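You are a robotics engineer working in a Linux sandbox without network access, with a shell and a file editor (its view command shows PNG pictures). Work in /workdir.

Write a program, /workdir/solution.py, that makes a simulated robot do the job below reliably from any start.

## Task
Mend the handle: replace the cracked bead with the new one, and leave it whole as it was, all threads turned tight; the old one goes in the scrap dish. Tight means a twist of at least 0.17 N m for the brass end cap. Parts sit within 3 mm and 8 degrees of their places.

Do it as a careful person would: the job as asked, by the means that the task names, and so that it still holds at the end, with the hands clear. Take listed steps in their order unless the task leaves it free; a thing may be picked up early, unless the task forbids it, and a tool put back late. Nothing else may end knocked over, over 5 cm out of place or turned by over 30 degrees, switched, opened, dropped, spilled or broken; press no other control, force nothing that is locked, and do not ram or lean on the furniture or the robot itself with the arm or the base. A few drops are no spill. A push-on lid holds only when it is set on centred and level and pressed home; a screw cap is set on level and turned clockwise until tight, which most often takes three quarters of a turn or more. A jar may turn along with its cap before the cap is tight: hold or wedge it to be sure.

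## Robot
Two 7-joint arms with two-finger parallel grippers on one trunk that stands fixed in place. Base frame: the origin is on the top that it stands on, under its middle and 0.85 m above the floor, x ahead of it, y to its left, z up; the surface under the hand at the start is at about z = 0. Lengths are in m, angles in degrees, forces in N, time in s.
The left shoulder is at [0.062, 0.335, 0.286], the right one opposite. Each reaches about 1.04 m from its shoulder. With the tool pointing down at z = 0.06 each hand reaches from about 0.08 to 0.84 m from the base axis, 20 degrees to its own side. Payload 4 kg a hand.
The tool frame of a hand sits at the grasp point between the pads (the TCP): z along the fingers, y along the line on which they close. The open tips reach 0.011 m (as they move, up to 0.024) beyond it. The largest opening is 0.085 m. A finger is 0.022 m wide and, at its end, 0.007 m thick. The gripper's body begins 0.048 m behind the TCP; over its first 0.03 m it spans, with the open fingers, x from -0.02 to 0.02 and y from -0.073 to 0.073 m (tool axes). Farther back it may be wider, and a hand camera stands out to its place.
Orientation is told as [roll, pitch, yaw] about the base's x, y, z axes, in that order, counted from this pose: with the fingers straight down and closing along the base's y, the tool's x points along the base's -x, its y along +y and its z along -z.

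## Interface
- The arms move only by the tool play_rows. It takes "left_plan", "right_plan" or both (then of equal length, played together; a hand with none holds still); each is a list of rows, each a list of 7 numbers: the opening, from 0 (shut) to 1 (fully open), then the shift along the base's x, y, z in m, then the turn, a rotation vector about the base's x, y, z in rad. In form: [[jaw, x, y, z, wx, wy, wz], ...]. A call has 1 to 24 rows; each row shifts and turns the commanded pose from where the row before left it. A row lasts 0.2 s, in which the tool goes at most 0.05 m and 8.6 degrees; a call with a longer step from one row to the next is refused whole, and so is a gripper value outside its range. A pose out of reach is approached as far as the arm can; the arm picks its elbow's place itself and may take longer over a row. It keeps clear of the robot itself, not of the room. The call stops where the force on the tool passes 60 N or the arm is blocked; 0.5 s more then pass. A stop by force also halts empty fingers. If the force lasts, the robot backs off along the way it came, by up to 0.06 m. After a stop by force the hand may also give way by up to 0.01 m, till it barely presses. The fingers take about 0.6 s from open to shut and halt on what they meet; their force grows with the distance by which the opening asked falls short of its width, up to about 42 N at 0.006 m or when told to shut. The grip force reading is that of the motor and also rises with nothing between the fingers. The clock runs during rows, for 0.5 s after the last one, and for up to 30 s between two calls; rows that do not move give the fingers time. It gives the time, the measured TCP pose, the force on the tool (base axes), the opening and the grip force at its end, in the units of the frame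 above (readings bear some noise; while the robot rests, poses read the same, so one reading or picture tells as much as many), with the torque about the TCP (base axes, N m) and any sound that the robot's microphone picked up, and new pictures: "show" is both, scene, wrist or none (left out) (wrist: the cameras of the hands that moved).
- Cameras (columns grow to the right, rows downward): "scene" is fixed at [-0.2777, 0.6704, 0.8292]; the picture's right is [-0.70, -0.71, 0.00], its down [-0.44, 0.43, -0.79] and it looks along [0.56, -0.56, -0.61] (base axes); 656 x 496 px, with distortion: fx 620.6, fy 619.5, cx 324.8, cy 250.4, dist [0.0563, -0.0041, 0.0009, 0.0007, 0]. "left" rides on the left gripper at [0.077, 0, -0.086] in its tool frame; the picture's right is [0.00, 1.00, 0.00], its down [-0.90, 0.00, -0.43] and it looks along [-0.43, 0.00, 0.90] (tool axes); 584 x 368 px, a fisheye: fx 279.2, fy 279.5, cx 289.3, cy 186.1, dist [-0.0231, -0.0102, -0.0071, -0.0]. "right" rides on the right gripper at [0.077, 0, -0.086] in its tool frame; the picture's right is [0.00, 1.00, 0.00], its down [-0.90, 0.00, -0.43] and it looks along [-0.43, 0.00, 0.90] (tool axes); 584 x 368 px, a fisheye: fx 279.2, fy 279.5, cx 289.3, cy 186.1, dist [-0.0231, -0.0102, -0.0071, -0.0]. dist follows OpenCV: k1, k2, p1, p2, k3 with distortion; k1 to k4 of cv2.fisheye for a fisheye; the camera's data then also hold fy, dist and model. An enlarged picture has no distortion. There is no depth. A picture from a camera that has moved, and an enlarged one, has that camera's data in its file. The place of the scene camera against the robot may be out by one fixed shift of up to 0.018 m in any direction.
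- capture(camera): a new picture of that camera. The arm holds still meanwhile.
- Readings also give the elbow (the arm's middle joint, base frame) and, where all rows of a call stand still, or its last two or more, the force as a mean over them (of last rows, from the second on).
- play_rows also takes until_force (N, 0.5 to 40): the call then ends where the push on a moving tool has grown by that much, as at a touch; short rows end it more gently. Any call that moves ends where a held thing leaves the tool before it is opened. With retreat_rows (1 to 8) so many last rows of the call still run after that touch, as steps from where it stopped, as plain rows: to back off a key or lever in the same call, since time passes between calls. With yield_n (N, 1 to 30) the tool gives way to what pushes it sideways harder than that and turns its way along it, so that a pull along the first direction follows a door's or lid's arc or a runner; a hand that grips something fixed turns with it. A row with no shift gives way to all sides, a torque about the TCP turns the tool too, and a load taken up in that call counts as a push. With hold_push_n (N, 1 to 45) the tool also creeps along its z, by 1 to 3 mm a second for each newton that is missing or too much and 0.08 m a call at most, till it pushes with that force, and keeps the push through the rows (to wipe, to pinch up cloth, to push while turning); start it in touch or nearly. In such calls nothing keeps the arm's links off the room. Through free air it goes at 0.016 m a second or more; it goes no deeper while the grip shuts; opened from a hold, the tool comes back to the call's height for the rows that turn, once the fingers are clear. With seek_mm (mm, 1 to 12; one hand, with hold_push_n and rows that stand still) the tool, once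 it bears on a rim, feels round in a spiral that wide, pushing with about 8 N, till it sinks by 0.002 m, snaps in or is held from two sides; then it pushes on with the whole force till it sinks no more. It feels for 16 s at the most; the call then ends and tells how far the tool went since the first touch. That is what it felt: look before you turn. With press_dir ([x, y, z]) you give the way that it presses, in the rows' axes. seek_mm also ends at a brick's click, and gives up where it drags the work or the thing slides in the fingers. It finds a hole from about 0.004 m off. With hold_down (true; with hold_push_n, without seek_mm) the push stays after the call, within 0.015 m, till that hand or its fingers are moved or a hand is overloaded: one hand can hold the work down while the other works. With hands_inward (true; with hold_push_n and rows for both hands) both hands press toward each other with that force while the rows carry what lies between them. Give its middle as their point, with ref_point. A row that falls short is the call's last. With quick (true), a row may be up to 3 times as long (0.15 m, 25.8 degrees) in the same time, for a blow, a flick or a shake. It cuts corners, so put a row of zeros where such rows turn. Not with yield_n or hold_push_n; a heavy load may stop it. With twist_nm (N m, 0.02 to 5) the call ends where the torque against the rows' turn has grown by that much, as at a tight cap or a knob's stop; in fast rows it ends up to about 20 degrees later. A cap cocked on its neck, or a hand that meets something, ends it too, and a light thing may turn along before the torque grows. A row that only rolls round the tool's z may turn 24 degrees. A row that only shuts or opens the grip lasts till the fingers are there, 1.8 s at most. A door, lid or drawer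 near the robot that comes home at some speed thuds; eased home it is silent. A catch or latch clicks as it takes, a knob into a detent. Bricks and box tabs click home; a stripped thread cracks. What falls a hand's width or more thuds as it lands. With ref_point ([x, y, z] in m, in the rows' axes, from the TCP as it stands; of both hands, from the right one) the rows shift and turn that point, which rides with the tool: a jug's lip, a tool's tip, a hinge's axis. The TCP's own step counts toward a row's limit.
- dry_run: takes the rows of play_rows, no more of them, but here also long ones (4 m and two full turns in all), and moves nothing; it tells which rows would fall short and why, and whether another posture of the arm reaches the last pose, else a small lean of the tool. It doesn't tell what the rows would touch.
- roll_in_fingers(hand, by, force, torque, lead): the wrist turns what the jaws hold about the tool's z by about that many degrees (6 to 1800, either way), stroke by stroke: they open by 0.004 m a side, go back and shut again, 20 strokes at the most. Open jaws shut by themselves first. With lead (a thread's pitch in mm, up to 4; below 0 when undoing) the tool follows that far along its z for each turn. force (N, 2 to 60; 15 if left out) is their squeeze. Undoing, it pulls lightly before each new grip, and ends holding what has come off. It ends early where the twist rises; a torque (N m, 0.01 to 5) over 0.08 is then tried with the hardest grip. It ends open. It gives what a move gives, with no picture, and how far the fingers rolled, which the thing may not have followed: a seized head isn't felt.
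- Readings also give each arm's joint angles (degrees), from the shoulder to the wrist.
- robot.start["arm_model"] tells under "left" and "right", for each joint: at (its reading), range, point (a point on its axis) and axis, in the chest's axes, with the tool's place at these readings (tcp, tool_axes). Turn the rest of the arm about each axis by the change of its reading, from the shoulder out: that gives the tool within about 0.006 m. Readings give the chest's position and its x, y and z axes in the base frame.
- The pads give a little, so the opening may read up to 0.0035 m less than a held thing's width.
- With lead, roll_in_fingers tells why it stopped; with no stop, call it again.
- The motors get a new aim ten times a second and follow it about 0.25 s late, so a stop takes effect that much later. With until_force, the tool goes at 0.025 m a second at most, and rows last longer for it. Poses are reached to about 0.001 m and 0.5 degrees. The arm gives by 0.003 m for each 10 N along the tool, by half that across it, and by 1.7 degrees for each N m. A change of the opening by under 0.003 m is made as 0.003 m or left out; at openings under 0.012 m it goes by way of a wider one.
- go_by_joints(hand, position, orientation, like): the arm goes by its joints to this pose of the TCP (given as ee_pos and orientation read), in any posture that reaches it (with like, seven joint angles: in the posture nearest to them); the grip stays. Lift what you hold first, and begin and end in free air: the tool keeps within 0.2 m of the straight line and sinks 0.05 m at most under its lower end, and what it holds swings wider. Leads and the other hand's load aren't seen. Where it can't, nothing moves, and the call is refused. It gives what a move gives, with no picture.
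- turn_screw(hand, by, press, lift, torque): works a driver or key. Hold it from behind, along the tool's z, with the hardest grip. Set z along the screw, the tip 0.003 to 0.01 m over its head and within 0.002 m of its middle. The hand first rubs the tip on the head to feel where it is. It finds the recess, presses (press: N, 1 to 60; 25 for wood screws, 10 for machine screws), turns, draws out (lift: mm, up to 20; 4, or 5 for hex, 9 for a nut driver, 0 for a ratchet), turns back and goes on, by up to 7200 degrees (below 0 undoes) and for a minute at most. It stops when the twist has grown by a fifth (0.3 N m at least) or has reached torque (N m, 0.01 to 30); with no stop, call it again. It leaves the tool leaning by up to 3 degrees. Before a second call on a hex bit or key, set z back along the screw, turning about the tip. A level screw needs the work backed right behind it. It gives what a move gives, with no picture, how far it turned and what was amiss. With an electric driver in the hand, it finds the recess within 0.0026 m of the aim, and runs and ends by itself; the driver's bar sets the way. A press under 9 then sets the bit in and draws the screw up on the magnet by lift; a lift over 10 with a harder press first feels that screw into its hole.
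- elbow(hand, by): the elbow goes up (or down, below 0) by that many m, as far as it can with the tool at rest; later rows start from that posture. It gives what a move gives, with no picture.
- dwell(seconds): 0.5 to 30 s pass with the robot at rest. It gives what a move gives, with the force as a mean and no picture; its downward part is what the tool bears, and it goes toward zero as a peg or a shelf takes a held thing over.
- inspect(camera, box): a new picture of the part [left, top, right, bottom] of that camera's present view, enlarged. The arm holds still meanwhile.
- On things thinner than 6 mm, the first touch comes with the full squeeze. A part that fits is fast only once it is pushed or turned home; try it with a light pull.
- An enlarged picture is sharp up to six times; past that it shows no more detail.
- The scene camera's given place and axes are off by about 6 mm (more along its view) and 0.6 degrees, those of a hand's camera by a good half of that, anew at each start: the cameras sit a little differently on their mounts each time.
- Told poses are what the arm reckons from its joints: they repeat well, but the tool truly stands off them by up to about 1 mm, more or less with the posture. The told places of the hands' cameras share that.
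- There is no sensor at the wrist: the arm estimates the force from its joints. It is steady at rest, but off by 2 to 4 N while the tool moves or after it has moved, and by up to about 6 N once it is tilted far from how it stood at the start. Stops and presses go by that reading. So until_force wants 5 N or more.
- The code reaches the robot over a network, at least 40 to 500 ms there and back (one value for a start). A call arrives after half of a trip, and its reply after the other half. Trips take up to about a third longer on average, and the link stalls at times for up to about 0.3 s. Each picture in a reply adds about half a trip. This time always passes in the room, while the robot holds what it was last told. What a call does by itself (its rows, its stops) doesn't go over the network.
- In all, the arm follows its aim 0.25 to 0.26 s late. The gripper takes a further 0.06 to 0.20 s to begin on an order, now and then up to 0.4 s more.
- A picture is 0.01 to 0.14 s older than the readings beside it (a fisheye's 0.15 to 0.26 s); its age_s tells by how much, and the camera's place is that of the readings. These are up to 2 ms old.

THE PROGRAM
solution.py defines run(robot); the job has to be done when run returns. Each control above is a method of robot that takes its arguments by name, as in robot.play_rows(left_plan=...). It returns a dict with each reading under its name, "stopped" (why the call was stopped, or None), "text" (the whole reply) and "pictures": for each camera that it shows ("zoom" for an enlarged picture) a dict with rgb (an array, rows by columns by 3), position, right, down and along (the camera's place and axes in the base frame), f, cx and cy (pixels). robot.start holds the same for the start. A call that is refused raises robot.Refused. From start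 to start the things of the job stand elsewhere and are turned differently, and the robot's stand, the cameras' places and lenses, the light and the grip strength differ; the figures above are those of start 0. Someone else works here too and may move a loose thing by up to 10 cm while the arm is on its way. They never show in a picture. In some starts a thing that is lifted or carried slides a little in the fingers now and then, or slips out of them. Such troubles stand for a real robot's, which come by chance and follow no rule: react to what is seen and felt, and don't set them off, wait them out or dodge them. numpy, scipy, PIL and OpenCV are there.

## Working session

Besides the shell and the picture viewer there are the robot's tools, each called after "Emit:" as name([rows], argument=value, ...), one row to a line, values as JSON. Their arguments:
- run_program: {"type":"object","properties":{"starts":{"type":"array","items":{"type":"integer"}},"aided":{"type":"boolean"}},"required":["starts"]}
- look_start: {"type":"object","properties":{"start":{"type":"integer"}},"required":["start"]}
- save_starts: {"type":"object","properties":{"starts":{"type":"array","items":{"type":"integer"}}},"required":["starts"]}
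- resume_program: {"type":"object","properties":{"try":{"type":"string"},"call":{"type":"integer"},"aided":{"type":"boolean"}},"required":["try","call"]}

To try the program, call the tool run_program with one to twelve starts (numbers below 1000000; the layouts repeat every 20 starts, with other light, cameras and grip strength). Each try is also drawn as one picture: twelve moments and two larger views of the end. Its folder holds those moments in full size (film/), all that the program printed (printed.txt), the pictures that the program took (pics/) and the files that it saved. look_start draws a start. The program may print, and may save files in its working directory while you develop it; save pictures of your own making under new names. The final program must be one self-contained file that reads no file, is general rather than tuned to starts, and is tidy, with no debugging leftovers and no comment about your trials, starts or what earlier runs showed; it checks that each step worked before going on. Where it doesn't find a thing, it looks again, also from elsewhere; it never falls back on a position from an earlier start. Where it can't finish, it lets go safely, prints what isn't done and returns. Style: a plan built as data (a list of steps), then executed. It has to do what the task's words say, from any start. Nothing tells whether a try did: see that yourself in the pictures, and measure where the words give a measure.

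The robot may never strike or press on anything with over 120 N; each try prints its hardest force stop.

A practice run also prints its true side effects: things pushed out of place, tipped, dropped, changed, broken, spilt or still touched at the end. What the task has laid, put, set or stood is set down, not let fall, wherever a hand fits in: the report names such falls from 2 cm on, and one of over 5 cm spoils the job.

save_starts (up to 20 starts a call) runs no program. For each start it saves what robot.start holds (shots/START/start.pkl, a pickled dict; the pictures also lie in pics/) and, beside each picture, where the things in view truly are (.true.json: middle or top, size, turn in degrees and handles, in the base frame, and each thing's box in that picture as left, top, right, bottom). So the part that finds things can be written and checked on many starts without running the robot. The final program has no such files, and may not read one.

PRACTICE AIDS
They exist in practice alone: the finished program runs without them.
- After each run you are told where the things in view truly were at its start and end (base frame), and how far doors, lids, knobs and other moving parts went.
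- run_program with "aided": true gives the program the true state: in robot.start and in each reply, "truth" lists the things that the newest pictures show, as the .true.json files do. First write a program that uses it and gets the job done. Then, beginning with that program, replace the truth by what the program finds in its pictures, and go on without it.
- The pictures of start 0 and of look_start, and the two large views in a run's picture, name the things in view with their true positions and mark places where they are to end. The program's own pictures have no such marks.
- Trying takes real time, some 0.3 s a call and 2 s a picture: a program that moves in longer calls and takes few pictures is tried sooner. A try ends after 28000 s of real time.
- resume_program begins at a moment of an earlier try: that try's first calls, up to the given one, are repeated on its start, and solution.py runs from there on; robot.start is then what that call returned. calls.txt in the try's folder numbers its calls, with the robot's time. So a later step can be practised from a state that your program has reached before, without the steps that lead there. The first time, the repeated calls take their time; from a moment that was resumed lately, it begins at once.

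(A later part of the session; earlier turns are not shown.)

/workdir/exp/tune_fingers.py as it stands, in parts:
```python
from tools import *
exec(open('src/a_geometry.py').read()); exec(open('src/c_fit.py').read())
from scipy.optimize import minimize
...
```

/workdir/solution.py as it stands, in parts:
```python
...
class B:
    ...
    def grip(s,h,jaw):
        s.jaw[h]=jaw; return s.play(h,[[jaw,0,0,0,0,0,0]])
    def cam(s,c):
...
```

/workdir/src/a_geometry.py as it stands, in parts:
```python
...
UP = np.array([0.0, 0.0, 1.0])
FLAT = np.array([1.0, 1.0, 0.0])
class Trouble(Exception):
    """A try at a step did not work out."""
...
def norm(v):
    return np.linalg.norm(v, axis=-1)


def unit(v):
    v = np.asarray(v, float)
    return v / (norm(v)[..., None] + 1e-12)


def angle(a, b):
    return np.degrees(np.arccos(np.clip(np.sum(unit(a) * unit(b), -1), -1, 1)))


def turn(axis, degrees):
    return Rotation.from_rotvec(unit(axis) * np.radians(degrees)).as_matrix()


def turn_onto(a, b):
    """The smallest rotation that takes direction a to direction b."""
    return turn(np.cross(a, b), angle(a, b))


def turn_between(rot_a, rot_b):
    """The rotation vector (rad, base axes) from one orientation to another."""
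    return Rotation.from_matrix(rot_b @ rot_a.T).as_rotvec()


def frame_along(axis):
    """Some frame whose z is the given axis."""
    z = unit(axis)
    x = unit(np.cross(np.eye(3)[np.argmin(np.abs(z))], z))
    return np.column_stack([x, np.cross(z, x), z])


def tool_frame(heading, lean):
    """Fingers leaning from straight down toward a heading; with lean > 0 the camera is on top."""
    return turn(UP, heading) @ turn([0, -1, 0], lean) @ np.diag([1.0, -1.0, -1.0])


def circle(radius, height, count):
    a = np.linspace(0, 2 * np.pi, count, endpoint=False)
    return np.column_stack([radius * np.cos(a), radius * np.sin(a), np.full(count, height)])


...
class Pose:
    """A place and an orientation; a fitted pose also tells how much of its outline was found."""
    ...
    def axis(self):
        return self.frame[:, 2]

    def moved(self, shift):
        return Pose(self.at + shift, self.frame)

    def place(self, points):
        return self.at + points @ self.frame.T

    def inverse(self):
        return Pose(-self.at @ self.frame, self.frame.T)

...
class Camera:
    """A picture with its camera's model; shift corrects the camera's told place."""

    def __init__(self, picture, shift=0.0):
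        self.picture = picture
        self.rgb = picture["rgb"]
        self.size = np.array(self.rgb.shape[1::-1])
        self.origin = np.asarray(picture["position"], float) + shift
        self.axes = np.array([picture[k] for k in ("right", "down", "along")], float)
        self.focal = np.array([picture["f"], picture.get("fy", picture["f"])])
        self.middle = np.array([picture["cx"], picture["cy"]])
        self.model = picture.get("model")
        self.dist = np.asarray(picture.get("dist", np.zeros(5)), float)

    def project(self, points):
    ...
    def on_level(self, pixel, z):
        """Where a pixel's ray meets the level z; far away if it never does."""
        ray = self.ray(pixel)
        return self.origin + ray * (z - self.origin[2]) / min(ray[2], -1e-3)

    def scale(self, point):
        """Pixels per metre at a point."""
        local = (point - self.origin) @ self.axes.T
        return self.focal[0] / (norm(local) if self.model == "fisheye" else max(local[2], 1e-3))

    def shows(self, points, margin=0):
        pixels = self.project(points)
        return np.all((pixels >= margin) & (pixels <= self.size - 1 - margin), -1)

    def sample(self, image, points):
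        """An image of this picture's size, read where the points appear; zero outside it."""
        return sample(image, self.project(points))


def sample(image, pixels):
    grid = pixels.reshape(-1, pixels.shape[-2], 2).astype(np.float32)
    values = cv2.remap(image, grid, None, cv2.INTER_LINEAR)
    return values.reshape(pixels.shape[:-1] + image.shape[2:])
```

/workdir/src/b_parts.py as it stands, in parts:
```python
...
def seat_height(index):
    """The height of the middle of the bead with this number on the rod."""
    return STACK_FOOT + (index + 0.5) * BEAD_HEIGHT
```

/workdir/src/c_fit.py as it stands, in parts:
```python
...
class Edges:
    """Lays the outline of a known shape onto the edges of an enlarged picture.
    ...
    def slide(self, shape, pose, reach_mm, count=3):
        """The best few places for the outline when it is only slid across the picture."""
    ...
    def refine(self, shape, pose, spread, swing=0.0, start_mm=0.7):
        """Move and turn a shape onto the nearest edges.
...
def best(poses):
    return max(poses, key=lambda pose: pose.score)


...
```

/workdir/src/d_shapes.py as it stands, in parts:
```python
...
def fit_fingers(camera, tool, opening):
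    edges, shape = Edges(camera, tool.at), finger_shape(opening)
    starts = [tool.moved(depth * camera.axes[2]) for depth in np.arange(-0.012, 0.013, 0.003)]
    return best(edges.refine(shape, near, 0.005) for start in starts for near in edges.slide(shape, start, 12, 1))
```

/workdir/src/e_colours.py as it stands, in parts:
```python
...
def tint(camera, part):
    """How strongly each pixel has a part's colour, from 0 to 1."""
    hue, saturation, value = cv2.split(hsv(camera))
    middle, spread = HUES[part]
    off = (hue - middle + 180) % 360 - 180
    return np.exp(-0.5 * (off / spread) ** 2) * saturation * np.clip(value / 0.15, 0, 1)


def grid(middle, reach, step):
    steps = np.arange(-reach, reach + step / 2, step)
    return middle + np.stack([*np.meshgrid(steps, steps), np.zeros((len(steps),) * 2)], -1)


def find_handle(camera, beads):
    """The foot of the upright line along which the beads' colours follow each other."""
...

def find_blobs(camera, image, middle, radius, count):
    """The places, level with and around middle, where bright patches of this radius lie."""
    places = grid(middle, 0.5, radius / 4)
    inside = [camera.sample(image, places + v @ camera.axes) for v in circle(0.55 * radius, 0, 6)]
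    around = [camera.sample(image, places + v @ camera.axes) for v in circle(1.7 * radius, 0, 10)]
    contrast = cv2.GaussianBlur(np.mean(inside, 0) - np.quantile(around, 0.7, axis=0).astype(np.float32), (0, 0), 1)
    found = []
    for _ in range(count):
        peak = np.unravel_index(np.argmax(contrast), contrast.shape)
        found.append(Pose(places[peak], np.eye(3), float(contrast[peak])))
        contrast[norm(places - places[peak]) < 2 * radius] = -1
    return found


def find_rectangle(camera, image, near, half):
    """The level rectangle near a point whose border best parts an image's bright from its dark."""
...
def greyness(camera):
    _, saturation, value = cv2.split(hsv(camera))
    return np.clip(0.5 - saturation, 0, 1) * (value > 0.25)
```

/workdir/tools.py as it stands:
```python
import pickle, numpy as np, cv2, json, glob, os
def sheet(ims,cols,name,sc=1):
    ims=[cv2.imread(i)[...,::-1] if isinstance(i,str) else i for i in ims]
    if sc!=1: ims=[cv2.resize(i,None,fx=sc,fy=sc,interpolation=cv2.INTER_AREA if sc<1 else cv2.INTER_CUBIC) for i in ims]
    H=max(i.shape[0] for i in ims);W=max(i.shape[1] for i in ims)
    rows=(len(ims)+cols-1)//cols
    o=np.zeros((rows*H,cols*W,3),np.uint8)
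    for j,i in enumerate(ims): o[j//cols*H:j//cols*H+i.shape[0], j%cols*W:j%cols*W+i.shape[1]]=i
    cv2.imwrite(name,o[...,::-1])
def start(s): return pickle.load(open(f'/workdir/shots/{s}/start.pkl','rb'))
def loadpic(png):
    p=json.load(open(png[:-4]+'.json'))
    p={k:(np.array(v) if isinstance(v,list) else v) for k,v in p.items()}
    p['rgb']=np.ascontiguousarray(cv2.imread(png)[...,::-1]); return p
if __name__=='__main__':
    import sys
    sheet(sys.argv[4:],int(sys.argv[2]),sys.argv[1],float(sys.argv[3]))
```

```bash
cd /workdir && python3 - <<'EOF'
a=open('src/a_geometry.py').read()
a=a.replace('''def turn(axis, degrees):''','''def angle_about(axis, a, b):
    """The signed angle from a to b, both square to the axis."""
    return np.degrees(np.arctan2(np.sum(np.cross(a, b) * axis, -1), np.sum(a * b, -1)))


def turn(axis, degrees):''')
a=a.replace('return self.frame[:, 2]','return self.frame[..., 2]')
a=a.replace('''    def place(self, points):''','''    def at_height(self, z):
        return Pose(self.at * FLAT + z * UP, self.frame)

    def place(self, points):''')
a=a.replace('''    """A picture with its camera's model; shift corrects the camera's told place."""''','''    """A picture with its camera's model; shift corrects the camera's told place."""''')
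a=a.replace("        self.picture = picture\n","")
open('src/a_geometry.py','w').write(a)
EOF
cat > src/f_arm.py <<'EOF'
# ---------------------------------------------------------------- one arm with its hand and camera

FULL_OPENING, OPEN, SHUT = 0.085, 0.042, 0.0
BRISK, SLOW, CREEP = 0.035, 0.012, 0.002    # metres per row
TOUCH = 6                                   # N


class Arm:
    def __init__(self, robot, hand):
        self.robot, self.hand = robot, hand
        self.jaw = 1.0
        self.note(robot.start)
        self.first_picture, self.first_tool = robot.start["pictures"][hand], self.tool
        self.camera_shift = np.zeros(3)
        model = robot.start["arm_model"][hand]
        chain = np.array([*(model["point"][i] for i in (1, 3, 5)), model["tcp"]])
        self.shoulder = robot.start["chest position"] + chain[0] @ robot.start["chest axes"]
        self.upper_arm, self.forearm, self.hand_length = norm(np.diff(chain, axis=0))
        self.easy_joints = [*model["at"][:6], 0.0]

    def note(self, reply):
        turned = Rotation.from_euler("xyz", reply[f"{self.hand}_orientation"], degrees=True).as_matrix()
        self.tool = Pose(np.array(reply[f"{self.hand}_ee_pos"], float), turned @ tool_frame(180, 0))
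        self.opening = reply[f"{self.hand}_opening"]
        return reply

    def rows(self, poses, pace, degrees=8.0):
        """Rows from the measured pose through the poses, with a rest at each."""
        rows, here = [], self.tool
        for pose in poses:
            step = np.append(pose.at - here.at, turn_between(here.frame, pose.frame))
            count = int(max(norm(step[:3]) / pace, np.degrees(norm(step[3:])) / degrees)) + 1
            rows += [[self.jaw, *(step / count).tolist()]] * count + self.still(1)
            here = pose
        return rows

    def still(self, count):
        return [[self.jaw, 0, 0, 0, 0, 0, 0]] * count

    def play(self, rows, **options):
        """Play rows and tell why they stopped early, if they did."""
        for first in range(0, len(rows), 24):
            plan = {f"{self.hand}_plan": rows[first:first + 24]}
            stopped = self.note(self.robot.play_rows(**plan, **options))["stopped"]
            if stopped:
                return stopped
        return None

    def move(self, *poses, pace=BRISK):
        stopped = self.play(self.rows(poses, pace) + self.still(1))
        if stopped or norm(self.tool.at - poses[-1].at) > 0.008:
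            raise Trouble(f"the hand did not get where it was sent ({stopped})")

    def feel(self, pose, pace=CREEP, force=TOUCH):
        """Go toward a pose as far as the way is free, and tell whether something was met."""
        return self.play(self.rows([pose], pace), until_force=force) is not None

    def set_jaws(self, opening):
        self.jaw = opening / FULL_OPENING
        self.play(self.still(1))

    def verdict(self, poses):
        """What a dry run says of the way through these poses."""
        return self.robot.dry_run(**{f"{self.hand}_plan": self.rows(poses, 4.0, 360.0)})["text"]

    def reaches(self, poses):
        return "fall short" not in self.verdict(poses)

    def go_by_joints(self, pose):
        orientation = Rotation.from_matrix(pose.frame @ tool_frame(180, 0)).as_euler("xyz", degrees=True)
        self.note(self.robot.go_by_joints(hand=self.hand, position=pose.at.tolist(),
                                          orientation=orientation.tolist(), like=self.easy_joints))

    def roll(self, **options):
        return self.note(self.robot.roll_in_fingers(hand=self.hand, **options))

    def view(self):
        return self.corrected(self.robot.capture(camera=self.hand)["pictures"][self.hand])

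    def zoom(self, point, half):
        """An enlarged picture of a square, 2 * half wide, around a point."""
        lens = Camera(self.first_picture)
        point = (self.first_tool @ self.tool.inverse()).place(point - self.tool.frame @ self.camera_shift)
        reach = min(half * lens.scale(point), lens.size[1] / 2)
        middle = np.clip(lens.project(point), reach, lens.size - reach)
        box = np.round([*(middle - reach), *(middle + reach)]).astype(int).tolist()
        return self.corrected(self.robot.inspect(camera=self.hand, box=box)["pictures"]["zoom"])

    def corrected(self, picture):
        return Camera(picture, self.tool.frame @ self.camera_shift)

    def calibrate(self):
        """Find how the camera really sits on the hand, from where it sees the half-open fingers."""
        self.set_jaws(OPEN)
        self.play(self.still(2))
        seen = fit_fingers(self.zoom(self.tool.at, 0.042), self.tool, self.opening)
        if seen.score < 0.6:
            raise Trouble("the hand's camera does not make out the fingers")
        self.camera_shift = self.camera_shift + (self.tool.at - seen.at) @ self.tool.frame

    def skeleton(self, tools):
        """The elbow and the wrist for tool poses, with the elbow up."""
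        wrist = tools.at - self.hand_length * tools.axis
        out, span = unit(wrist - self.shoulder), norm(wrist - self.shoulder)[..., None]
        along = np.minimum((self.upper_arm ** 2 - self.forearm ** 2 + span ** 2) / (2 * span), self.upper_arm)
        rise = np.sqrt(self.upper_arm ** 2 - along ** 2)
        return self.shoulder + along * out + rise * unit(UP - out * out[..., 2:]), wrist

    def joints(self, tools):
        """The elbow's bend, the forearm's twist, the wrist's bend and the hand's roll."""
        elbow, wrist = self.skeleton(tools)
        forearm = unit(wrist - elbow)
        side, hinge = unit(np.cross(UP, wrist - self.shoulder)), unit(np.cross(forearm, tools.axis))
        return np.stack([angle(elbow - self.shoulder, forearm), angle_about(forearm, side, hinge),
                         angle(forearm, tools.axis), angle_about(tools.axis, hinge, -tools.frame[..., 1])], -1)

    def strain(self, tools):
        """Near 0 in the middle of the joints' ranges, and 1 or more where one of them ends."""
        return np.sum(((self.joints(tools) - [80, 0, 65, 0]) / [62, 130, 50, 130]) ** 4, -1)


EOF
cat > src/g_room.py <<'EOF'
# ---------------------------------------------------------------- the room that the hand has

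CLEAR_RADIUS, CLUTTER_TOP = 0.37, 0.42    # farther from the vice, other things may stand on the bench


@dataclass
class Prism:
    """An upright obstacle: a rectangle grown by a radius, or a wall along its border."""
    pose: Pose
    half: tuple
    radius: float
    low: float
    high: float
    hollow: bool = False

    def beside(self, points):
        """The level distance from the rectangle's border, below 0 inside it."""
        over = np.abs(((points - self.pose.at) @ self.pose.frame)[..., :2]) - self.half
        return norm(np.maximum(over, 0)) + np.minimum(over.max(-1), 0)

    def distance(self, points):
        beside = self.beside(points)
        beside = (np.abs(beside) if self.hollow else beside) - self.radius
        above = np.maximum(points[..., 2] - self.high, self.low - points[..., 2])
        return np.hypot(np.maximum(beside, 0), np.maximum(above, 0)) + np.minimum(np.maximum(beside, above), 0)


def post(at, radius, high):
    return Prism(Pose(np.array([at[0], at[1], 0.0]), np.eye(3)), (0, 0), radius, -1, high)


FIXTURES = [post((0, 0), 3, 0), post((0, 0), 0.048, 0.04), post((0, 0), 0.024, 0.8),    # bench, trunk
            Prism(Pose(np.array([-0.015, 0, 0]), np.eye(3)), (0.085, 0.027), 0, 0.04, 0.11),
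            post((0.06, 0.33), 0.05, 0.35), post((0.06, -0.33), 0.05, 0.35)]            # the arms' columns


def hand_balls(opening):
    """The hand as balls about the TCP: x, y, z, radius and the room that each likes to have."""
    y = opening / 2
    side = [(x, y + 0.0035, z, 0.0035, 0.003) for x in (-0.0075, 0.0075) for z in (0.0175, 0.008, -0.002, -0.011)]
    side += [(x, y + 0.0035, 0.0208, 0.0035, 0.003) for x in (-0.003, 0.003)]
    side += [(0, y + 0.015, -0.022, 0.014, 0.008), (0, y + 0.021, -0.042, 0.017, 0.01), (0, 0.048, -0.07, 0.02, 0.012),
             (0, 0.017, -0.07, 0.022, 0.012), (0.058, 0.027, -0.152, 0.024, 0.02)]
    middle = [(0.081, 0, -0.098, 0.025, 0.015), (0.05, 0, -0.11, 0.018, 0.015), (-0.04, 0, -0.098, 0.024, 0.015)]
    middle += [(0, 0, z, 0.04, 0.025) for z in (-0.115, -0.145, -0.18, -0.22, -0.265)] + [(0, 0, -0.31, 0.052, 0.03)]
    return np.concatenate([side, np.array(side) * [1, -1, 1, 1, 1], middle])


def stacked(poses):
    return Pose(np.array([pose.at for pose in poses]), np.array([pose.frame for pose in poses]))


class Room:
    """What is known of where things are."""

    def __init__(self):
        self.rod = self.board = self.dish = None
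        self.threaded = [*HANDLE, CAP]
        self.loose = {}

    def board_prism(self):
        return Prism(self.board, BOARD_HALF, 0, -1, BOARD_TOP)

    def level(self, point):
        return BOARD_TOP * (self.board_prism().beside(point) < 0)

    def dish_floor(self):
        return self.level(self.dish.at) + DISH_FLOOR

    def obstacles(self, target):
        """All that the hand must keep off, which the target part is not."""
        found = [*FIXTURES, post(self.rod.at, ROD_RADIUS, ROD_TOP)]
        below = self.threaded[:self.threaded.index(target)] if target in self.threaded else self.threaded
        found.append(post(self.rod.at, BEAD_RADIUS, seat_height(len(below) - 1) + 0.026 * (CAP in below)))
        if self.board:
            found += [self.board_prism(), Prism(Pose(self.rod.at, self.board.frame), VICE_HALF, 0, -1, VICE_TOP)]
        if self.dish:
            rim = self.level(self.dish.at) + DISH_RIM
            found += [Prism(self.dish, (DISH_HALF - 0.002,) * 2, 0.003, -1, rim, hollow=True),
                      Prism(self.dish, (DISH_HALF,) * 2, 0, -1, self.dish_floor())]
        for part, pose in self.loose.items():
            if part != target:
                found.append(post(pose.at, 0.016, pose.at[2] + (0.03 if part == CAP else BEAD_RADIUS)))
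        return found

    def crowding(self, arm, tools, opening, target):
        """For each tool pose: 0 with room to spare, 1 at a touch, and more in a collision."""
        balls = hand_balls(opening)
        centres = tools.at[:, None] + np.einsum("nij,kj->nki", tools.frame, balls[:, :3])
        gap = np.min([prism.distance(centres) for prism in self.obstacles(target)], 0) - balls[:, 3]
        tight = np.max(np.maximum(1 - gap / balls[:, 4], 0), 1)
        beyond = norm((centres - self.rod.at) * FLAT) + balls[:, 3] - CLEAR_RADIUS
        risk = np.max(np.maximum(np.minimum(beyond, CLUTTER_TOP + balls[:, 3] - centres[..., 2]), 0), 1)
        return tight, risk


EOF
cat > exp/t2.py <<'EOF'
exec(open('dev.py').read())
class R: start=start(0)
for h in('left','right'):
    a=Arm(R,h); print(a.shoulder,a.upper_arm,a.forearm,a.hand_length,a.joints(a.tool),a.skeleton(a.tool),R.start[h+'_joint angles'])
a=Arm(R,'left')
for lean in(0,45,60):
  for z in(.02,.123,.25):
    hs=np.arange(-200,20,20); T=stacked([Pose(np.array([.208,0,z]),tool_frame(h,lean)) for h in hs])
    print(lean,z,a.strain(T))
print(hs)
EOF
python3 - < exp/t2.py
```

```text
[0.06 0.34 0.29] 0.42077848091365133 0.3144801742558662 0.30950003231017603 [ 80.28   0.    94.92 145.65] (array([0.09, 0.32, 0.71]), array([0.35, 0.14, 0.73])) [20.5, 5.2, -14.4, 80.1, 1.3, 94.9, 145.2]
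[ 0.06 -0.34  0.29] 0.42084640903778664 0.31437523757446295 0.30950051696241154 [  82.59    0.05   95.96 -148.49] (array([ 0.07, -0.33,  0.71]), array([ 0.34, -0.17,  0.74])) [19.4, 1.7, -11.2, 82.5, 0.3, 95.9, 149.3]
0 0.02 [1.92 1.38 1.07 0.9  0.83 0.81 0.8  0.8  0.8  0.82 0.87]
0 0.123 [1.31 0.77 0.46 0.29 0.22 0.2  0.19 0.19 0.19 0.21 0.26]
0 0.25 [1.14 0.61 0.29 0.13 0.05 0.03 0.03 0.03 0.03 0.04 0.09]
45 0.02 [2.5  2.32 2.44 3.21 3.98 4.45 7.07 8.75 5.13 3.92 3.77]
45 0.123 [2.31 1.98 1.88 2.12 3.05 5.3  7.71 9.   6.33 3.67 2.34]
45 0.25 [2.27 1.66 1.32 1.19 1.26 1.57 2.45 3.5  1.76 1.34 1.19]
60 0.02 [ 2.66  2.48  2.69  3.56  3.22  3.37  6.14 10.65  3.85  3.09  3.77]
60 0.123 [ 2.62  2.24  2.24  2.74  4.26  4.62  7.73 16.34  5.17  4.43  3.12]
60 0.25 [2.93 2.08 1.72 1.75 2.25 3.5  6.06 7.84 4.21 2.6  1.87]
[-200 -180 -160 -140 -120 -100  -80  -60  -40  -20    0]
```

```bash
cd /workdir && python3 - <<'EOF'
a=open('src/f_arm.py').read()
a=a.replace('''[62, 130, 50, 130]) ** 4, -1)''','''[62, 130, 50, 130]) ** 6, -1)''')
a=a.replace('''        self.first_picture, self.first_tool = robot.start["pictures"][hand], self.tool
''','''        self.lens, self.first_tool = Camera(robot.start["pictures"][hand]), self.tool
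        self.eye = self.tool.inverse() @ Pose(self.lens.origin, self.lens.axes.T)
''')
a=a.replace('''        lens = Camera(self.first_picture)
''','')
a=a.replace('''        reach = min(half * lens.scale(point), lens.size[1] / 2)
        middle = np.clip(lens.project(point), reach, lens.size - reach)''','''        reach = min(half * self.lens.scale(point), self.lens.size[1] / 2)
        middle = np.clip(self.lens.project(point), reach, self.lens.size - reach)''')
open('src/f_arm.py','w').write(a)
a=open('src/e_colours.py').read()
a=a.replace('def find_blobs(camera, image, middle, radius, count):','def find_blobs(camera, image, middle, reach, radius, count=1):').replace('grid(middle, 0.5, radius / 4)','grid(middle, reach, radius / 4)')
open('src/e_colours.py','w').write(a)
EOF
cat > src/h_pilot.py <<'EOF'
# ---------------------------------------------------------------- choosing poses and ways

TRAVEL_HEIGHT = 0.30
WORKING_LEANS = (50, 55, 60, 65)    # of the fingers against a bead's bore, so that the rod passes the hand
HEADINGS = range(0, 360, 10)


def raised(tool):
    return tool.moved(np.maximum(TRAVEL_HEIGHT - tool.at[..., 2:], 0) * UP)


def bench_way(tool):
    """The way in to a pose on the bench: by one to look from and one just above it."""
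    over = tool.moved(0.015 * UP)
    return [over.moved(-0.08 * tool.axis), over, tool]


def rod_way(tool):
    return [raised(tool), tool]


def grip_point(part, frame):
    """Where a part should lie between the pads, so that their lowest corner stays off the bench."""
    if part == CAP:
        return np.array([0, 0, 0.0115]) - 0.0095 * unit(frame[2] * [1, 0, 1])
    return np.array([0, 0, 0.0115]) - 0.0065 * unit(frame[2] * [1, 0, 1])


def grasps(part, pose, leans):
    """Tool poses that take a part across its axis, with the fingers at these leans to that axis."""
    ends = [pose.axis] if part == CAP else [pose.axis, -pose.axis]
    frames = [frame_along(end) @ tool_frame(heading, lean) for end in ends for heading in HEADINGS for lean in leans]
    return [Pose(pose.at - frame @ grip_point(part, frame), frame) for frame in frames if frame[2, 2] < -0.35]


def placings(grip, at, headings=HEADINGS):
    """Tool poses that stand a held part upright at a point."""
    level = turn_onto(tool_frame(0, angle(grip.axis, -UP)) @ grip.axis, UP) @ tool_frame(0, angle(grip.axis, -UP))
    return [Pose(at - frame @ grip.at, frame) for frame in (turn(UP, heading) @ level for heading in headings)]


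class Pilot:
    """Takes one arm through the room."""

    def __init__(self, arm, room):
        self.arm, self.room = arm, room

    def choose(self, options, way, target=None, extra=0.0, opening=OPEN):
        """The easiest of these tool poses whose way in is clear and in reach, or None."""
        if not options:
            return None
        stops = way(stacked(options))
        stops = [raised(stops[0]), *stops]
        samples = [a.moved((b.at - a.at) * share) for a, b in zip(stops, stops[1:]) for share in (0.4, 0.7, 1.0)]
        tight, risk = np.max([self.room.crowding(self.arm, tools, opening, target) for tools in samples], 0)
        cost = np.max([self.arm.strain(tools) for tools in stops], 0) + 2 * tight ** 2 + risk / 0.03 + extra
        shortlist = [options[i] for i in np.argsort(cost) if tight[i] < 1.2 and cost[i] < 30][:10]
        detours = []
        for tool in shortlist:
            verdict = self.arm.verdict(self.route(way(tool)[0]) + way(tool)[1:])
            if "fall short" not in verdict:
                return tool
            if "another posture" in verdict:
                detours.append(tool)
        return detours[0] if detours else None

    def route(self, goal):
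        """The poses that lead to a goal: over the handle's top, and without winding up the wrist."""
        here = self.arm.tool
        if norm((goal.at - here.at) * FLAT) < 0.025 and norm(turn_between(here.frame, goal.frame)) < 0.3:
            return [goal]
        first, last = raised(here), raised(goal)
        if abs(self.arm.joints(first)[3] - self.arm.joints(last)[3]) < 150:
            return [first, last, goal]
        middle = (first.at + last.at) / 2
        out = middle - self.arm.shoulder
        return [first, Pose(middle, tool_frame(np.degrees(np.arctan2(out[1], out[0])), 0)), last, goal]

    def travel(self, goal):
        route = self.route(goal)
        if len(route) > 1 and not self.arm.reaches(route):
            self.arm.move(route[0])
            self.arm.go_by_joints(raised(goal).moved(0.05 * UP))
            route = [goal]
        self.arm.move(*route)

    def vantage(self, point, leans, used=()):
        """Go where the hand's camera looks straight at a point, from another side than the used ones."""
        options = []
        for frame in (tool_frame(heading, lean) for heading in HEADINGS for lean in leans):
            eye, along = frame @ self.arm.eye.at, frame @ self.arm.eye.axis
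            distance = (TRAVEL_HEIGHT + 0.02 + eye[2] - point[2]) / -along[2]
            if all(norm(turn_between(frame, other.frame)) > 0.8 for other in used):
                options.append(Pose(point - distance * along - eye, frame))
        tool = self.choose(options, lambda tools: [tools])
        if tool:
            self.travel(tool)
        return tool


EOF
cat > src/i_eyes.py <<'EOF'
# ---------------------------------------------------------------- recognising the parts

def shape_of(part):
    return cap_shape if part == CAP else bead_shape


def resting_frames(part):
    """The ways in which a part may lie on the bench."""
    if part == CAP:
        return [turn(UP, yaw) for yaw in range(0, 180, 15)]
    return [np.eye(3), *(turn(UP, yaw) @ turn([0, 1, 0], 90) for yaw in range(0, 180, 15)),
            *(turn(UP, yaw) @ turn([0, 1, 0], 45) for yaw in range(0, 360, 45))]


def middle_height(part, axis):
    """How high above the bench the middle of a resting part is."""
    upright = abs(axis[2]) > 0.7
    if part == CAP:
        return CAP_WALL / 2 if upright else CAP_RADIUS
    return BEAD_HEIGHT / 2 if upright else BEAD_RADIUS


def has_colour(camera, part, pose):
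    spots = pose.at + circle(0.008, 0, 16) @ camera.axes
    return np.median(camera.sample(tint(camera, part), spots)) > 0.13


def fit_part(camera, part, guesses, reach_mm, spread, swing):
    """The part's pose near the first of the guesses that fits well, else the best; None if none fits."""
    edges, shape, fits = Edges(camera, guesses[0].at), shape_of(part), []
    for guess in guesses:
        fits += [edges.refine(shape, start, spread, swing) for start in edges.slide(shape, guess, reach_mm, 2)]
        if best(fits).score > 0.8:
            break
    fit = best(fits)
    return fit if fit.score > 0.55 and has_colour(camera, part, fit) else None


def fit_resting(camera, part, near):
    """A part that lies within two centimetres of a pose, whichever way up."""
    blob = find_blobs(camera, tint(camera, part), near.at, 0.022, BEAD_RADIUS)[0]
    if blob.score < 0.1:
        return None
    guesses = [Pose(blob.at, frame) for frame in (near.frame, *resting_frames(part))]
    fit = fit_part(camera, part, guesses, 8 if part == CAP else 4, 0.004, (8, 8, 8 * (part == CAP)))
    if fit is None or abs(fit.axis[2]) < 0.98:
        return fit
    return Pose(fit.at, turn_onto(fit.axis, np.sign(fit.axis[2]) * UP) @ fit.frame, fit.score)


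def fit_held(camera, part, expected, across):
    """A part in the fingers, which may have slid or turned about the line across them."""
    guesses = [Pose(expected.at, turn(across, tilt) @ expected.frame) for tilt in (0, 15, -15, 30, -30, 50, -50)]
    return fit_part(camera, part, guesses, 10, 0.003, (5, 5, 5 * (part == CAP)))


def fit_tip(camera, near):
    edges = Edges(camera, near)
    starts = edges.slide(tip_shape, Pose(near, np.eye(3)), 3)
    return best(edges.refine(tip_shape, start, (0.001, 0.001, 0.0001), start_mm=0.4) for start in starts)


def without(camera, image, points):
    """An image with the known parts at these points blanked out."""
    for point in points:
        if camera.shows(point):
            cv2.circle(image, np.int32(camera.project(point)).tolist(), int(0.017 * camera.scale(point)), 0, -1)
    return image


EOF
cat > src/j_job.py <<'EOF'
# ---------------------------------------------------------------- the job

THREAD_PITCH, THREAD_LENGTH = 0.8, 0.0033    # mm per turn; m
CAP_SEAT = STACK_FOOT + len(HANDLE) * BEAD_HEIGHT + CAP_WALL / 2
LEDGE = ROD_TOP - 0.0095                     # where the rod's thread ends and a bead's foot may catch


class Job:
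    def __init__(self, robot):
        self.robot, self.room = robot, Room()
        self.arm = self.pilot = None
        self.held = self.grip = None    # the part in the hand, and its pose in the tool's frame
        self.ring = None                # the cap's frame as it was found

    # ------------------------------------------------------------ looking

    def choose_hand(self):
        """Find the handle roughly; the hand on the side away from the dish does the work."""
        cameras = [Camera(picture) for picture in self.robot.start["pictures"].values()]
        self.room.rod = rod = best(find_handle(camera, HANDLE) for camera in cameras)
        if rod.score < 0.2:
            raise Trouble("the handle is not in sight")
        dish = best(find_blobs(camera, tint(camera, DISH), rod.at + DISH_RIM * UP, 0.25, DISH_HALF)[0]
                    for camera in cameras)
        arms = [Arm(self.robot, hand) for hand in ("left", "right")]
        self.arm, idle = sorted(arms, key=lambda arm: norm((arm.shoulder - (2 * rod.at - dish.at)) * FLAT))
        self.pilot = Pilot(self.arm, self.room)
        rest = Pose(idle.shoulder + [0.24, 0, 0.22], idle.tool.frame)
        idle.move(idle.tool.at_height(rest.at[2]), rest)

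    def calibrate(self):
        self.arm.calibrate()

    def survey(self):
        """Look at the handle, its board and the dish from close by."""
        room = self.room
        self.pilot.vantage(room.rod.at + 0.1 * UP, (45, 55))
        camera = self.arm.view()
        rod = find_handle(camera, HANDLE)
        if rod.score < 0.2:
            raise Trouble("the handle is not in sight")
        room.rod = rod
        room.board = find_rectangle(camera, greyness(camera), rod.at + BOARD_TOP * UP, BOARD_HALF)
        room.dish = self.dish_in(camera)
        room.loose[NEW] = self.search(NEW, camera)

    def dish_in(self, camera):
        red = tint(camera, DISH)
        blob = find_blobs(camera, red, self.room.rod.at + (BOARD_TOP + 0.012) * UP, 0.3, DISH_HALF)[0]
        dish = find_rectangle(camera, red, blob.at, np.full(2, DISH_HALF))
        if dish.score < 0.15:
            raise Trouble("the scrap dish is not in sight")
        return dish

    def hints(self, camera, part):
        """Where a picture has patches of a part's colour that are not other, known parts."""
        room = self.room
        known = [pose.at for other, pose in room.loose.items() if other != part]
        known += [room.rod.at + seat_height(i) * UP for i in np.arange(0, len(room.threaded), 0.5)]
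        image = without(camera, tint(camera, part), known)
        blobs = find_blobs(camera, image, room.rod.at + 0.016 * UP, 0.45, BEAD_RADIUS, 3)
        return [blob for blob in blobs if blob.score > 0.15 and norm(blob.at - room.rod.at) < 0.45]

    def examine(self, part, near):
        """A close look at a part that should lie near a pose."""
        camera = self.arm.zoom(near.at, 0.038)
        pose = fit_resting(camera, part, near)
        if pose is None:
            return None
        heights = np.array([0, BOARD_TOP, self.room.dish_floor()][:2 + self.in_dish(pose)]) + middle_height(part, pose.axis)
        height = heights[np.argmin(np.abs(heights - pose.at[2]))]
        if abs(height - pose.at[2]) < 0.003:
            pose.at = camera.on_level(camera.project(pose.at), height)
        return pose

    def in_dish(self, pose):
        return bool(np.abs(self.room.dish.inverse().place(pose.at)[:2]).max() < DISH_HALF - 0.008)

    def search(self, part, camera=None):
        """Look for a part all around the handle."""
        for camera in self.views(part, camera):
            for hint in self.hints(camera, part):
                pose = self.examine(part, hint)
                if pose:
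                    return pose
        raise Trouble(f"the {part} is nowhere to be seen")

    def views(self, part, camera):
        if camera:
            yield camera
        scene = Camera(self.robot.capture(camera="scene")["pictures"]["scene"])
        points = [hint.at for hint in self.hints(scene, part)]
        points = [*(hint.at for hint in self.hints(scene, part) if hint.score > 0.38), *(self.room.rod.at + circle(0.13, 0.016, 4))]
        used = [[] for _ in points]
        for _ in range(2):
            for point, sides in zip(points, used):
                tool = self.pilot.vantage(point, (25, 40), sides)
                if tool:
                    sides.append(tool)
                    yield self.arm.view()

    # ------------------------------------------------------------ taking

    def close_on(self, part, pose):
        self.arm.set_jaws(SHUT)
        if not 0.018 < self.arm.opening < 0.031:
            self.arm.set_jaws(OPEN)
            raise Trouble(f"the fingers did not close on the {part}")
        self.held, self.grip = part, self.arm.tool.inverse() @ pose
        self.grip.at[1] = 0
        if part != CAP:
            self.grip.frame = frame_along(self.grip.axis * np.sign(self.grip.axis @ [1, 0, -1]))

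    def let_go(self, opening=OPEN):
        self.arm.set_jaws(opening)
        self.held = self.grip = None

    def check_hold(self):
        if self.arm.opening < 0.015:
            part = self.held
            self.let_go()
            raise Trouble(f"the {part} slipped out of the fingers")

    def check_grip(self, camera):
        """See how the held part lies in the fingers now."""
        self.check_hold()
        tool = self.arm.tool
        pose = fit_held(camera, self.held, tool @ self.grip, tool.frame[:, 1])
        if pose is None:
            raise Trouble(f"the {self.held} is not to be made out in the fingers")
        self.grip = tool.inverse() @ pose

    def unscrew(self):
        room, arm = self.room, self.arm
        cap = Pose(room.rod.at + CAP_SEAT * UP, np.eye(3))
        tool = self.pilot.choose(grasps(CAP, cap, [0]), rod_way, CAP)
        self.pilot.travel(tool.moved(0.04 * UP))
        guesses = [Pose(cap.at, frame) for frame in resting_frames(CAP)]
        cap = fit_part(arm.zoom(cap.at + 0.005 * UP, 0.035), CAP, guesses, 12, (0.003, 0.003, 0.001), (1, 1, 8))
        if cap is None:
            raise Trouble("the cap is not to be made out")
        room.rod, self.ring = Pose(cap.at * FLAT, np.eye(3)), cap.frame
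        tool = Pose(room.rod.at + (CAP_SEAT + grip_point(CAP, tool.frame)[2]) * UP, tool.frame)
        arm.move(tool.moved(0.008 * UP), pace=SLOW)
        arm.move(tool, pace=SLOW)
        for _ in range(3):
            if "come off" in (arm.roll(by=-1800, force=60, lead=-THREAD_PITCH)["stopped"] or ""):
                break
        else:
            raise Trouble("the cap does not come off")
        self.close_on(CAP, Pose(arm.tool.place(grip_point(CAP, tool.frame)), np.eye(3)))
        room.threaded.remove(CAP)
        arm.move(arm.tool.moved(0.03 * UP), pace=SLOW)
        self.ring_in_hand()

    def ring_in_hand(self):
        expected = self.arm.tool @ self.grip
        guesses = [Pose(expected.at, frame) for frame in resting_frames(CAP)]
        pose = fit_part(self.arm.zoom(expected.at + 0.005 * UP, 0.03), CAP, guesses, 4, 0.002, (3, 3, 8))
        if pose:
            self.grip = self.arm.tool.inverse() @ pose

    def unthread(self, part):
        room, arm = self.room, self.arm
        bead = Pose(room.rod.at + seat_height(room.threaded.index(part)) * UP, np.eye(3))
        tool = self.pilot.choose(grasps(part, bead, [60]), self.whole_rod_way, HANDLE[2])
        self.pilot.travel(raised(tool))
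        arm.move(tool.moved(0.008 * UP), pace=0.02)
        seen = fit_part(arm.zoom(bead.at, 0.024), part, [bead], 4, (0.002, 0.002, 0.0005), (1, 1, 0))
        if seen is None:
            raise Trouble(f"the {part} is not on the rod")
        room.rod = Pose(seen.at * FLAT, np.eye(3))
        arm.move(tool.moved((seen.at - bead.at) * FLAT), pace=0.004)
        self.close_on(part, Pose(room.rod.at + bead.at[2] * UP, np.eye(3)))
        arm.move(arm.tool.at_height(ROD_TOP + 0.04), pace=SLOW)
        self.check_hold()
        room.threaded.remove(part)

    def whole_rod_way(self, tool):
        return [raised(tool), tool.at_height(seat_height(HANDLE.index(CRACKED)))]

    def fetch(self, part):
        room, arm = self.room, self.arm
        leans = [0] if part == CAP else WORKING_LEANS
        if part not in room.loose:
            room.loose[part] = self.search(part)
        tool = self.choose_grasp(part, leans)
        self.pilot.travel(bench_way(tool)[0])
        pose = self.examine(part, room.loose.pop(part))
        if pose is None:
            raise Trouble(f"the {part} is not where it was")
        room.loose[part] = pose
        tool = self.choose_grasp(part, leans, tool)
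        back, over, _ = bench_way(tool)
        self.pilot.travel(back)
        arm.move(over, pace=SLOW)
        arm.feel(tool, pace=0.004, force=8)
        self.close_on(part, room.loose.pop(part))
        arm.move(*bench_way(arm.tool)[1::-1], pace=0.02)
        self.check_hold()

    def choose_grasp(self, part, leans, like=None):
        pose = self.room.loose[part]
        options = grasps(part, pose, leans)
        extra = [abs(min(angle(tool.axis, pose.axis), angle(tool.axis, -pose.axis)) - 60) / 5 * (part != CAP)
                 + (3 * norm(turn_between(tool.frame, like.frame)) if like else 0) for tool in options]
        tool = self.pilot.choose(options, bench_way, part, np.array(extra))
        if tool is None:
            raise Trouble(f"the hand cannot get at the {part}")
        return tool

    # ------------------------------------------------------------ putting down

    def free_spots(self):
        room = self.room
        spots = room.board.place(grid(np.zeros(3), 0.24, 0.03).reshape(-1, 3)) * FLAT
        gaps = [prism.distance(spots + 0.015 * UP) - 0.035 for prism in room.obstacles(self.held) if prism.high > 0.015]
        gaps += [norm((spots - pose.at) * FLAT) - (0.085 if part == NEW else 0.055) for part, pose in room.loose.items()]
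        gaps += [-room.board_prism().beside(spots) - 0.018, norm((spots - room.dish.at) * FLAT) - 0.08]
        return [spot + room.level(spot) * UP for spot in spots[np.min(gaps, 0) > 0]]

    def set_aside(self):
        rest = middle_height(self.held, UP) * UP
        options = [tool for spot in self.free_spots() for tool in placings(self.grip, spot + rest, HEADINGS[::2])]
        tool = self.pilot.choose(options, bench_way, self.held)
        if tool is None:
            raise Trouble(f"there is no room to put the {self.held} down")
        self.set_down(tool, OPEN)

    def set_down(self, tool, opening):
        arm, part = self.arm, self.held
        place = tool.place(self.grip.at)
        self.pilot.travel(bench_way(tool)[0])
        self.check_grip(arm.zoom(arm.tool.place(self.grip.at), 0.028))
        tool = min(placings(self.grip, place), key=lambda other: norm(turn_between(other.frame, tool.frame)))
        arm.move(bench_way(tool)[1], tool.moved(0.006 * UP), pace=SLOW)
        touched = arm.feel(tool.moved(-0.014 * UP))
        self.check_hold()
        if not touched:
            raise Trouble(f"the {part} found nothing to stand on")
        self.room.loose[part] = arm.tool @ self.grip
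        self.let_go(opening)
        arm.move(*bench_way(arm.tool)[1::-1], pace=0.02)

    def scrap(self):
        room = self.room
        self.pilot.vantage(room.dish.at, (25, 40))
        room.dish = self.dish_in(self.arm.view())
        middle = room.dish.at * FLAT + (room.dish_floor() + BEAD_HEIGHT / 2) * UP
        options = [tool for spot in grid(middle, 0.012, 0.012).reshape(-1, 3) for tool in placings(self.grip, spot)]
        tool = self.pilot.choose(options, bench_way, self.held, opening=0.036)
        if tool is None:
            raise Trouble("the hand cannot get into the dish")
        self.set_down(tool, 0.036)

    # ------------------------------------------------------------ putting on the rod

    def over_rod(self, way, target):
        """Bring the held part over the rod, and see just where both are."""
        room, arm = self.room, self.arm
        foot = middle_height(self.held, UP)
        hover = room.rod.at + (ROD_TOP + foot + 0.01) * UP
        tool = self.pilot.choose(placings(self.grip, hover), way, target)
        if tool is None:
            raise Trouble(f"the {self.held} cannot be brought upright over the rod")
        aside = 0.022 * unit(tool.frame[:, 0] * FLAT) if self.held != CAP else 0.02 * UP
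        self.pilot.travel(tool.moved(aside))
        tip = room.rod.at + ROD_TOP * UP
        camera = arm.zoom((tip + arm.tool.place(self.grip.at)) / 2, 0.03)
        self.check_grip(camera)
        self.tip = fit_tip(camera, tip)
        return min(placings(self.grip, room.rod.at), key=lambda other: norm(turn_between(other.frame, tool.frame)))

    def thread(self):
        room, arm, part = self.room, self.arm, self.held
        base = self.over_rod(self.whole_rod_way, HANDLE[2])
        seat = seat_height(len(room.threaded))
        arm.move(base.moved((ROD_TOP + BEAD_HEIGHT / 2 + 0.01) * UP), pace=SLOW)
        arm.move(base.moved((ROD_TOP + BEAD_HEIGHT / 2 + 0.005) * UP), pace=CREEP)
        for height, pace in ((ROD_TOP + BEAD_HEIGHT / 2 + 0.001, CREEP), (LEDGE + BEAD_HEIGHT / 2 + 0.002, CREEP),
                             (LEDGE, CREEP), (seat + 0.006, 0.005), (seat - 0.005, CREEP)):
            if arm.feel(base.moved(height * UP), pace):
                break
        self.check_hold()
        if arm.tool.place(self.grip.at)[2] > seat + 0.003:
            arm.move(arm.tool.at_height(ROD_TOP + 0.04), pace=SLOW)
            raise Trouble(f"the {part} does not go down the rod")
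        self.let_go()
        room.threaded.append(part)
        arm.move(raised(arm.tool), pace=0.02)

    def screw_on(self):
        room, arm = self.room, self.arm
        base = self.over_rod(rod_way, CAP)
        arm.move(base.moved((ROD_TOP + CAP_WALL / 2 + 0.008) * UP), pace=SLOW)
        arm.move(base.moved((ROD_TOP + CAP_WALL / 2 + 0.002) * UP), pace=CREEP)
        arm.feel(base.moved(CAP_SEAT * UP))
        if arm.tool.place(self.grip.at)[2] > CAP_SEAT + THREAD_LENGTH + 0.0015:
            arm.move(arm.tool.moved(0.02 * UP), pace=SLOW)
            raise Trouble("the cap does not go onto the thread")
        self.held = None
        room.threaded.append(CAP)
        for _ in range(2):
            if arm.roll(by=1800, force=25, lead=THREAD_PITCH, torque=0.22)["stopped"]:
                break
        arm.roll(by=30, force=60, lead=THREAD_PITCH, torque=0.3)
        self.let_go()
        arm.move(raised(arm.tool), pace=0.02)

    def move(self, part, where):
        if self.held != part:
            if part not in self.room.threaded:
                self.fetch(part)
            elif part == CAP:
                self.unscrew()
            else:
                self.unthread(part)
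        if where == "aside":
            self.set_aside()
        elif where == "dish":
            self.scrap()
        elif part == CAP:
            self.screw_on()
        else:
            self.thread()

    def withdraw(self):
        self.pilot.vantage(self.room.rod.at + 0.1 * UP, (45, 55))
        self.arm.view()


EOF
cat > src/k_plan.py <<'EOF'
# ---------------------------------------------------------------- the plan

def make_plan():
    above = [*HANDLE[HANDLE.index(CRACKED) + 1:], CAP]
    return [("choose_hand",), ("calibrate",), ("survey",),
            *(("move", part, "aside") for part in reversed(above)),
            ("move", CRACKED, "dish"),
            *(("move", part, "rod") for part in (NEW, *above)),
            ("withdraw",)]


def run(robot):
    job = Job(robot)
    for name, *details in make_plan():
        for _ in range(4):
            try:
                getattr(job, name)(*details)
                break
            except Trouble as trouble:
                print(name, *details, ":", trouble)
        else:
            print("not done:", name, *details)
            return
EOF
cat > exp/hooks.py <<'EOF'


# ======== dev hooks
import pickle, time, traceback
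np.set_printoptions(precision=1, suppress=True, linewidth=200)
LOG = []
def log(*a): LOG.append(' '.join(str(x) for x in a))
_print = print
def print(*a): log('!!', *a); SHORT.append(' '.join(str(x) for x in a))
SHORT = []; STATE = {'n': 0, 'truth': {}, 'pics': []}
def hl(R):
    z = R[:, 2]; x = R[:, 0]; h = z * FLAT + x * FLAT
    return '(h%.0f l%.0f)' % (np.degrees(np.arctan2(h[1], h[0])), angle(z, -UP))
def fmt(p): return 'None' if p is None else '%s ax%s s%.2f' % (p.at * 1e3, np.degrees(np.arcsin(np.clip(p.axis, -1, 1)))[:2], p.score)
class Spy:
    def __init__(s, r): s.r = r; s.start = r.start; s.Refused = r.Refused
    def __getattr__(s, name):
        f = getattr(s.r, name)
        def g(**k):
            STATE['n'] += 1
            try: r = f(**k)
            except Exception as e: log(STATE['n'], name, 'EXC', e); raise
            for t in r.get('truth', []) or []:
                if 'centre' in t: STATE['truth'][t['name']] = t
            h = k.get('hand') or ('left' if 'left_plan' in k else 'right' if 'right_plan' in k else None)
            if name == 'dry_run':
                if 'fall short' in r['text']: log(STATE['n'], 'dry', r['text'][:260].replace('\n', ' '))
            elif h:
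                R = Rotation.from_euler('xyz', r[h + '_orientation'], degrees=True).as_matrix() @ tool_frame(180, 0)
                ex = ' | '.join(l for l in r['text'].split('\n') if not l.startswith(('t:', 'left_', 'right_', 'chest', 'left joints allow', 'right joints allow', 'truth')))
                opt = {a: b for a, b in k.items() if 'plan' not in a and a not in ('hand', 'like')}
                log(STATE['n'], name, opt or '', 't%.0f' % r['t'], np.array(r[h + '_ee_pos']) * 1e3, hl(R), 'F', np.array(r[h + '_force']), 'op%.1f' % (r[h + '_opening'] * 1e3),
                    'el%.2f' % r[h + '_elbow'][2], 'q', np.int32(r[h + '_joint angles'])[3:], ex[:330])
            else: log(STATE['n'], name, k)
            return r
        return g
def wrap(name, show):
    f = globals()[name]
    def g(*a, **k):
        r = f(*a, **k); log('    ', name, show(r, *a)); return r
    globals()[name] = g
def tr(part):
    t = STATE['truth'].get('brass end cap' if part == CAP else part)
    return '' if t is None else 'true %s tilt %s yaw %s' % (np.array(t['centre']) * 1e3, t['tilt'], t['yaw'])
def keep(kind, cam, part, guess, r):
    STATE['pics'].append(dict(n=STATE['n'], kind=kind, part=part, cam={**cam.__dict__, 'rgb': cv2.imencode('.png', cam.rgb)[1]}, guess=guess and guess.__dict__, fit=r and r.__dict__, truth=dict(STATE['truth'])))
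    return ''
wrap('fit_part', lambda r, cam, part, g, *a: '%s %s %s %s' % (part, fmt(r), '' if r is None or part != CAP else 'yaw%.0f' % np.degrees(np.arctan2(r.frame[1, 0], r.frame[0, 0])), tr(part)) + keep('part', cam, part, g[0], r))
wrap('fit_tip', lambda r, cam, near: fmt(r) + ' near %s' % (near * 1e3) + keep('tip', cam, 'tip', Pose(near, np.eye(3)), r))
wrap('fit_fingers', lambda r, cam, tool, o: 'off %s s%.2f' % ((tool.at - r.at) @ tool.frame * 1e3, r.score))
wrap('find_handle', lambda r, *a: fmt(r))
wrap('find_rectangle', lambda r, *a: fmt(r) + ' yaw%.0f' % np.degrees(np.arctan2(r.frame[1, 0], r.frame[0, 0])))
wrap('find_blobs', lambda r, *a: '; '.join('%s %.2f' % (b.at[:2] * 1e3, b.score) for b in r))
def wrapm(cls, name, after=None):
    f = getattr(cls, name)
    def g(self, *a, **k):
        if not after: log('==', name, *[x for x in a if isinstance(x, str)])
        r = f(self, *a, **k)
        if after: log('    ', name, after(self, r))
        return r
    setattr(cls, name, g)
for n in ('survey', 'move', 'search', 'fetch', 'set_aside', 'scrap', 'thread', 'screw_on', 'unscrew', 'unthread'):
    if hasattr(Job, n): wrapm(Job, n)
wrapm(Job, 'check_grip', lambda s, r: fmt(s.grip))
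_run = run
def run(robot):
    t0 = time.time()
    try: _run(Spy(robot))
    except Exception: print(traceback.format_exc())
    open('log.txt', 'w').write('\n'.join(LOG) + '\n'); pickle.dump(STATE['pics'], open('fits.pkl', 'wb'))
    _print('\n'.join(SHORT)[-900:]); _print('calls', STATE['n'], 'real', int(time.time() - t0))
EOF
cat > mk.sh <<'EOF'
#!/bin/sh
# dev build (with hooks); "mk.sh clean" builds the final file
cd /workdir
if [ "$1" = clean ]; then cat src/*.py > solution.py; else cat src/*.py exp/hooks.py $1 > solution.py; fi
python3 -m py_compile solution.py && wc -l solution.py
EOF
chmod +x mk.sh && ./mk.sh
```

```text
1230 solution.py
```

Emit:
run_program(starts=[2], aided=true)

```text
start 2: the program ran to its end; ended at 270 s after 32 calls; force stops 0; side effects: handle end is still touched; picture: runs/011_start2/film.png
truly, at the start (base frame, m): brown bead middle [0.208, 0.0, 0.081], turned -90.0 degrees; orange bead middle [0.208, 0.0, 0.102], turned -90.0 degrees; new bead middle [0.143, 0.201, 0.02], turned -39.0 degrees; green bead middle [0.208, 0.0, 0.144], turned -90.0 degrees; teal bead middle [0.208, 0.0, 0.165], turned -90.0 degrees; blue bead middle [0.208, 0.0, 0.186], turned -90.0 degrees; purple bead middle [0.208, 0.0, 0.207], turned -90.0 degrees; brass end cap middle [0.208, 0.0, 0.235], turned -90.0 degrees; cracked bead middle [0.208, 0.0, 0.123], turned -90.0 degrees; scrap dish top [0.238, -0.14, 0.013], turned -90.0 degrees; label printer power switch middle [0.64, -0.21, 0.073], turned to -7.0 degrees (shut -7.0, open 7.0); eyelet press lever middle [0.395, -0.48, 0.299], turned to -0.0 degrees (shut 0.0, open 50.0); parcel scale tare button middle [0.614, -0.095, 0.019], slid to -0.0 (shut 0.0, open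 0.002); label printer print button middle [0.64, -0.305, 0.07], slid to -0.0 (shut 0.0, open 0.002); scrap dish middle [0.238, -0.14, 0.019], turned -90.0 degrees; label printer lid middle [0.716, -0.26, 0.095], turned to -0.0 degrees (shut 0.0, open 100.0)
truly, at the end (base frame, m): brown bead middle [0.208, 0.0, 0.081], turned -90.0 degrees; orange bead middle [0.208, 0.0, 0.102], turned -90.0 degrees; new bead middle [0.143, 0.201, 0.02], turned -39.0 degrees; green bead middle [0.208, 0.0, 0.144], turned -90.0 degrees; teal bead middle [0.208, 0.0, 0.165], turned -90.0 degrees; blue bead middle [0.208, 0.0, 0.186], turned -90.0 degrees; purple bead middle [0.208, 0.0, 0.207], turned -89.0 degrees; brass end cap middle [0.207, 0.0, 0.273], turned -70.0 degrees; cracked bead middle [0.208, 0.0, 0.123], turned -90.0 degrees; scrap dish top [0.238, -0.14, 0.013], turned -90.0 degrees; handle vice middle [0.212, 0.0, 0.119], turned -90.0 degrees; eyelet press lever middle [0.395, -0.48, 0.299], turned to -0.0 degrees (shut 0.0, open 50.0); mending board middle [0.208, 0.0, 0.005], turned -90.0 degrees; scrap dish middle [0.238, -0.14, 0.019], turned -90.0 degrees; eyelet press ram middle [0.42, -0.48, 0.109], slid to -0.0 (shut 0.0, open 0.022)
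truly, parts that move: label printer power switch turns from -7 (shut) to 7 (open) degrees: -7 at the start, -7 to -7 on the way, -7 at the end; eyelet press lever turns from 0 (shut) to 50 (open) degrees: -0 at the start, -0 to -0 on the way, -0 at the end; parcel scale tare button slides from 0 (shut) to 2 (open) mm: -0 at the start, -0 to -0 on the way, -0 at the end; label printer print button slides from 0 (shut) to 2 (open) mm: -0 at the start, -0 to -0 on the way, -0 at the end; label printer lid turns from 0 (shut) to 100 (open) degrees: -0 at the start, -0 to -0 on the way, -0 at the end; eyelet press ram slides from 0 (shut) to 22 (open) mm: -0 at the start, -0 to -0 on the way, -0 at the end; work table second drawer slides from 0 (shut) to 296 (open) mm: 0 at the start, 0 to 0 on the way, 0 at the end
move end cap aside : the cap does not come off
move end cap aside : there is no room to put the end cap down
move end cap aside : there is no room to put the end cap down
move end cap aside : there is no room to put the end cap down
not done: move end cap aside
calls 32 real 954
```

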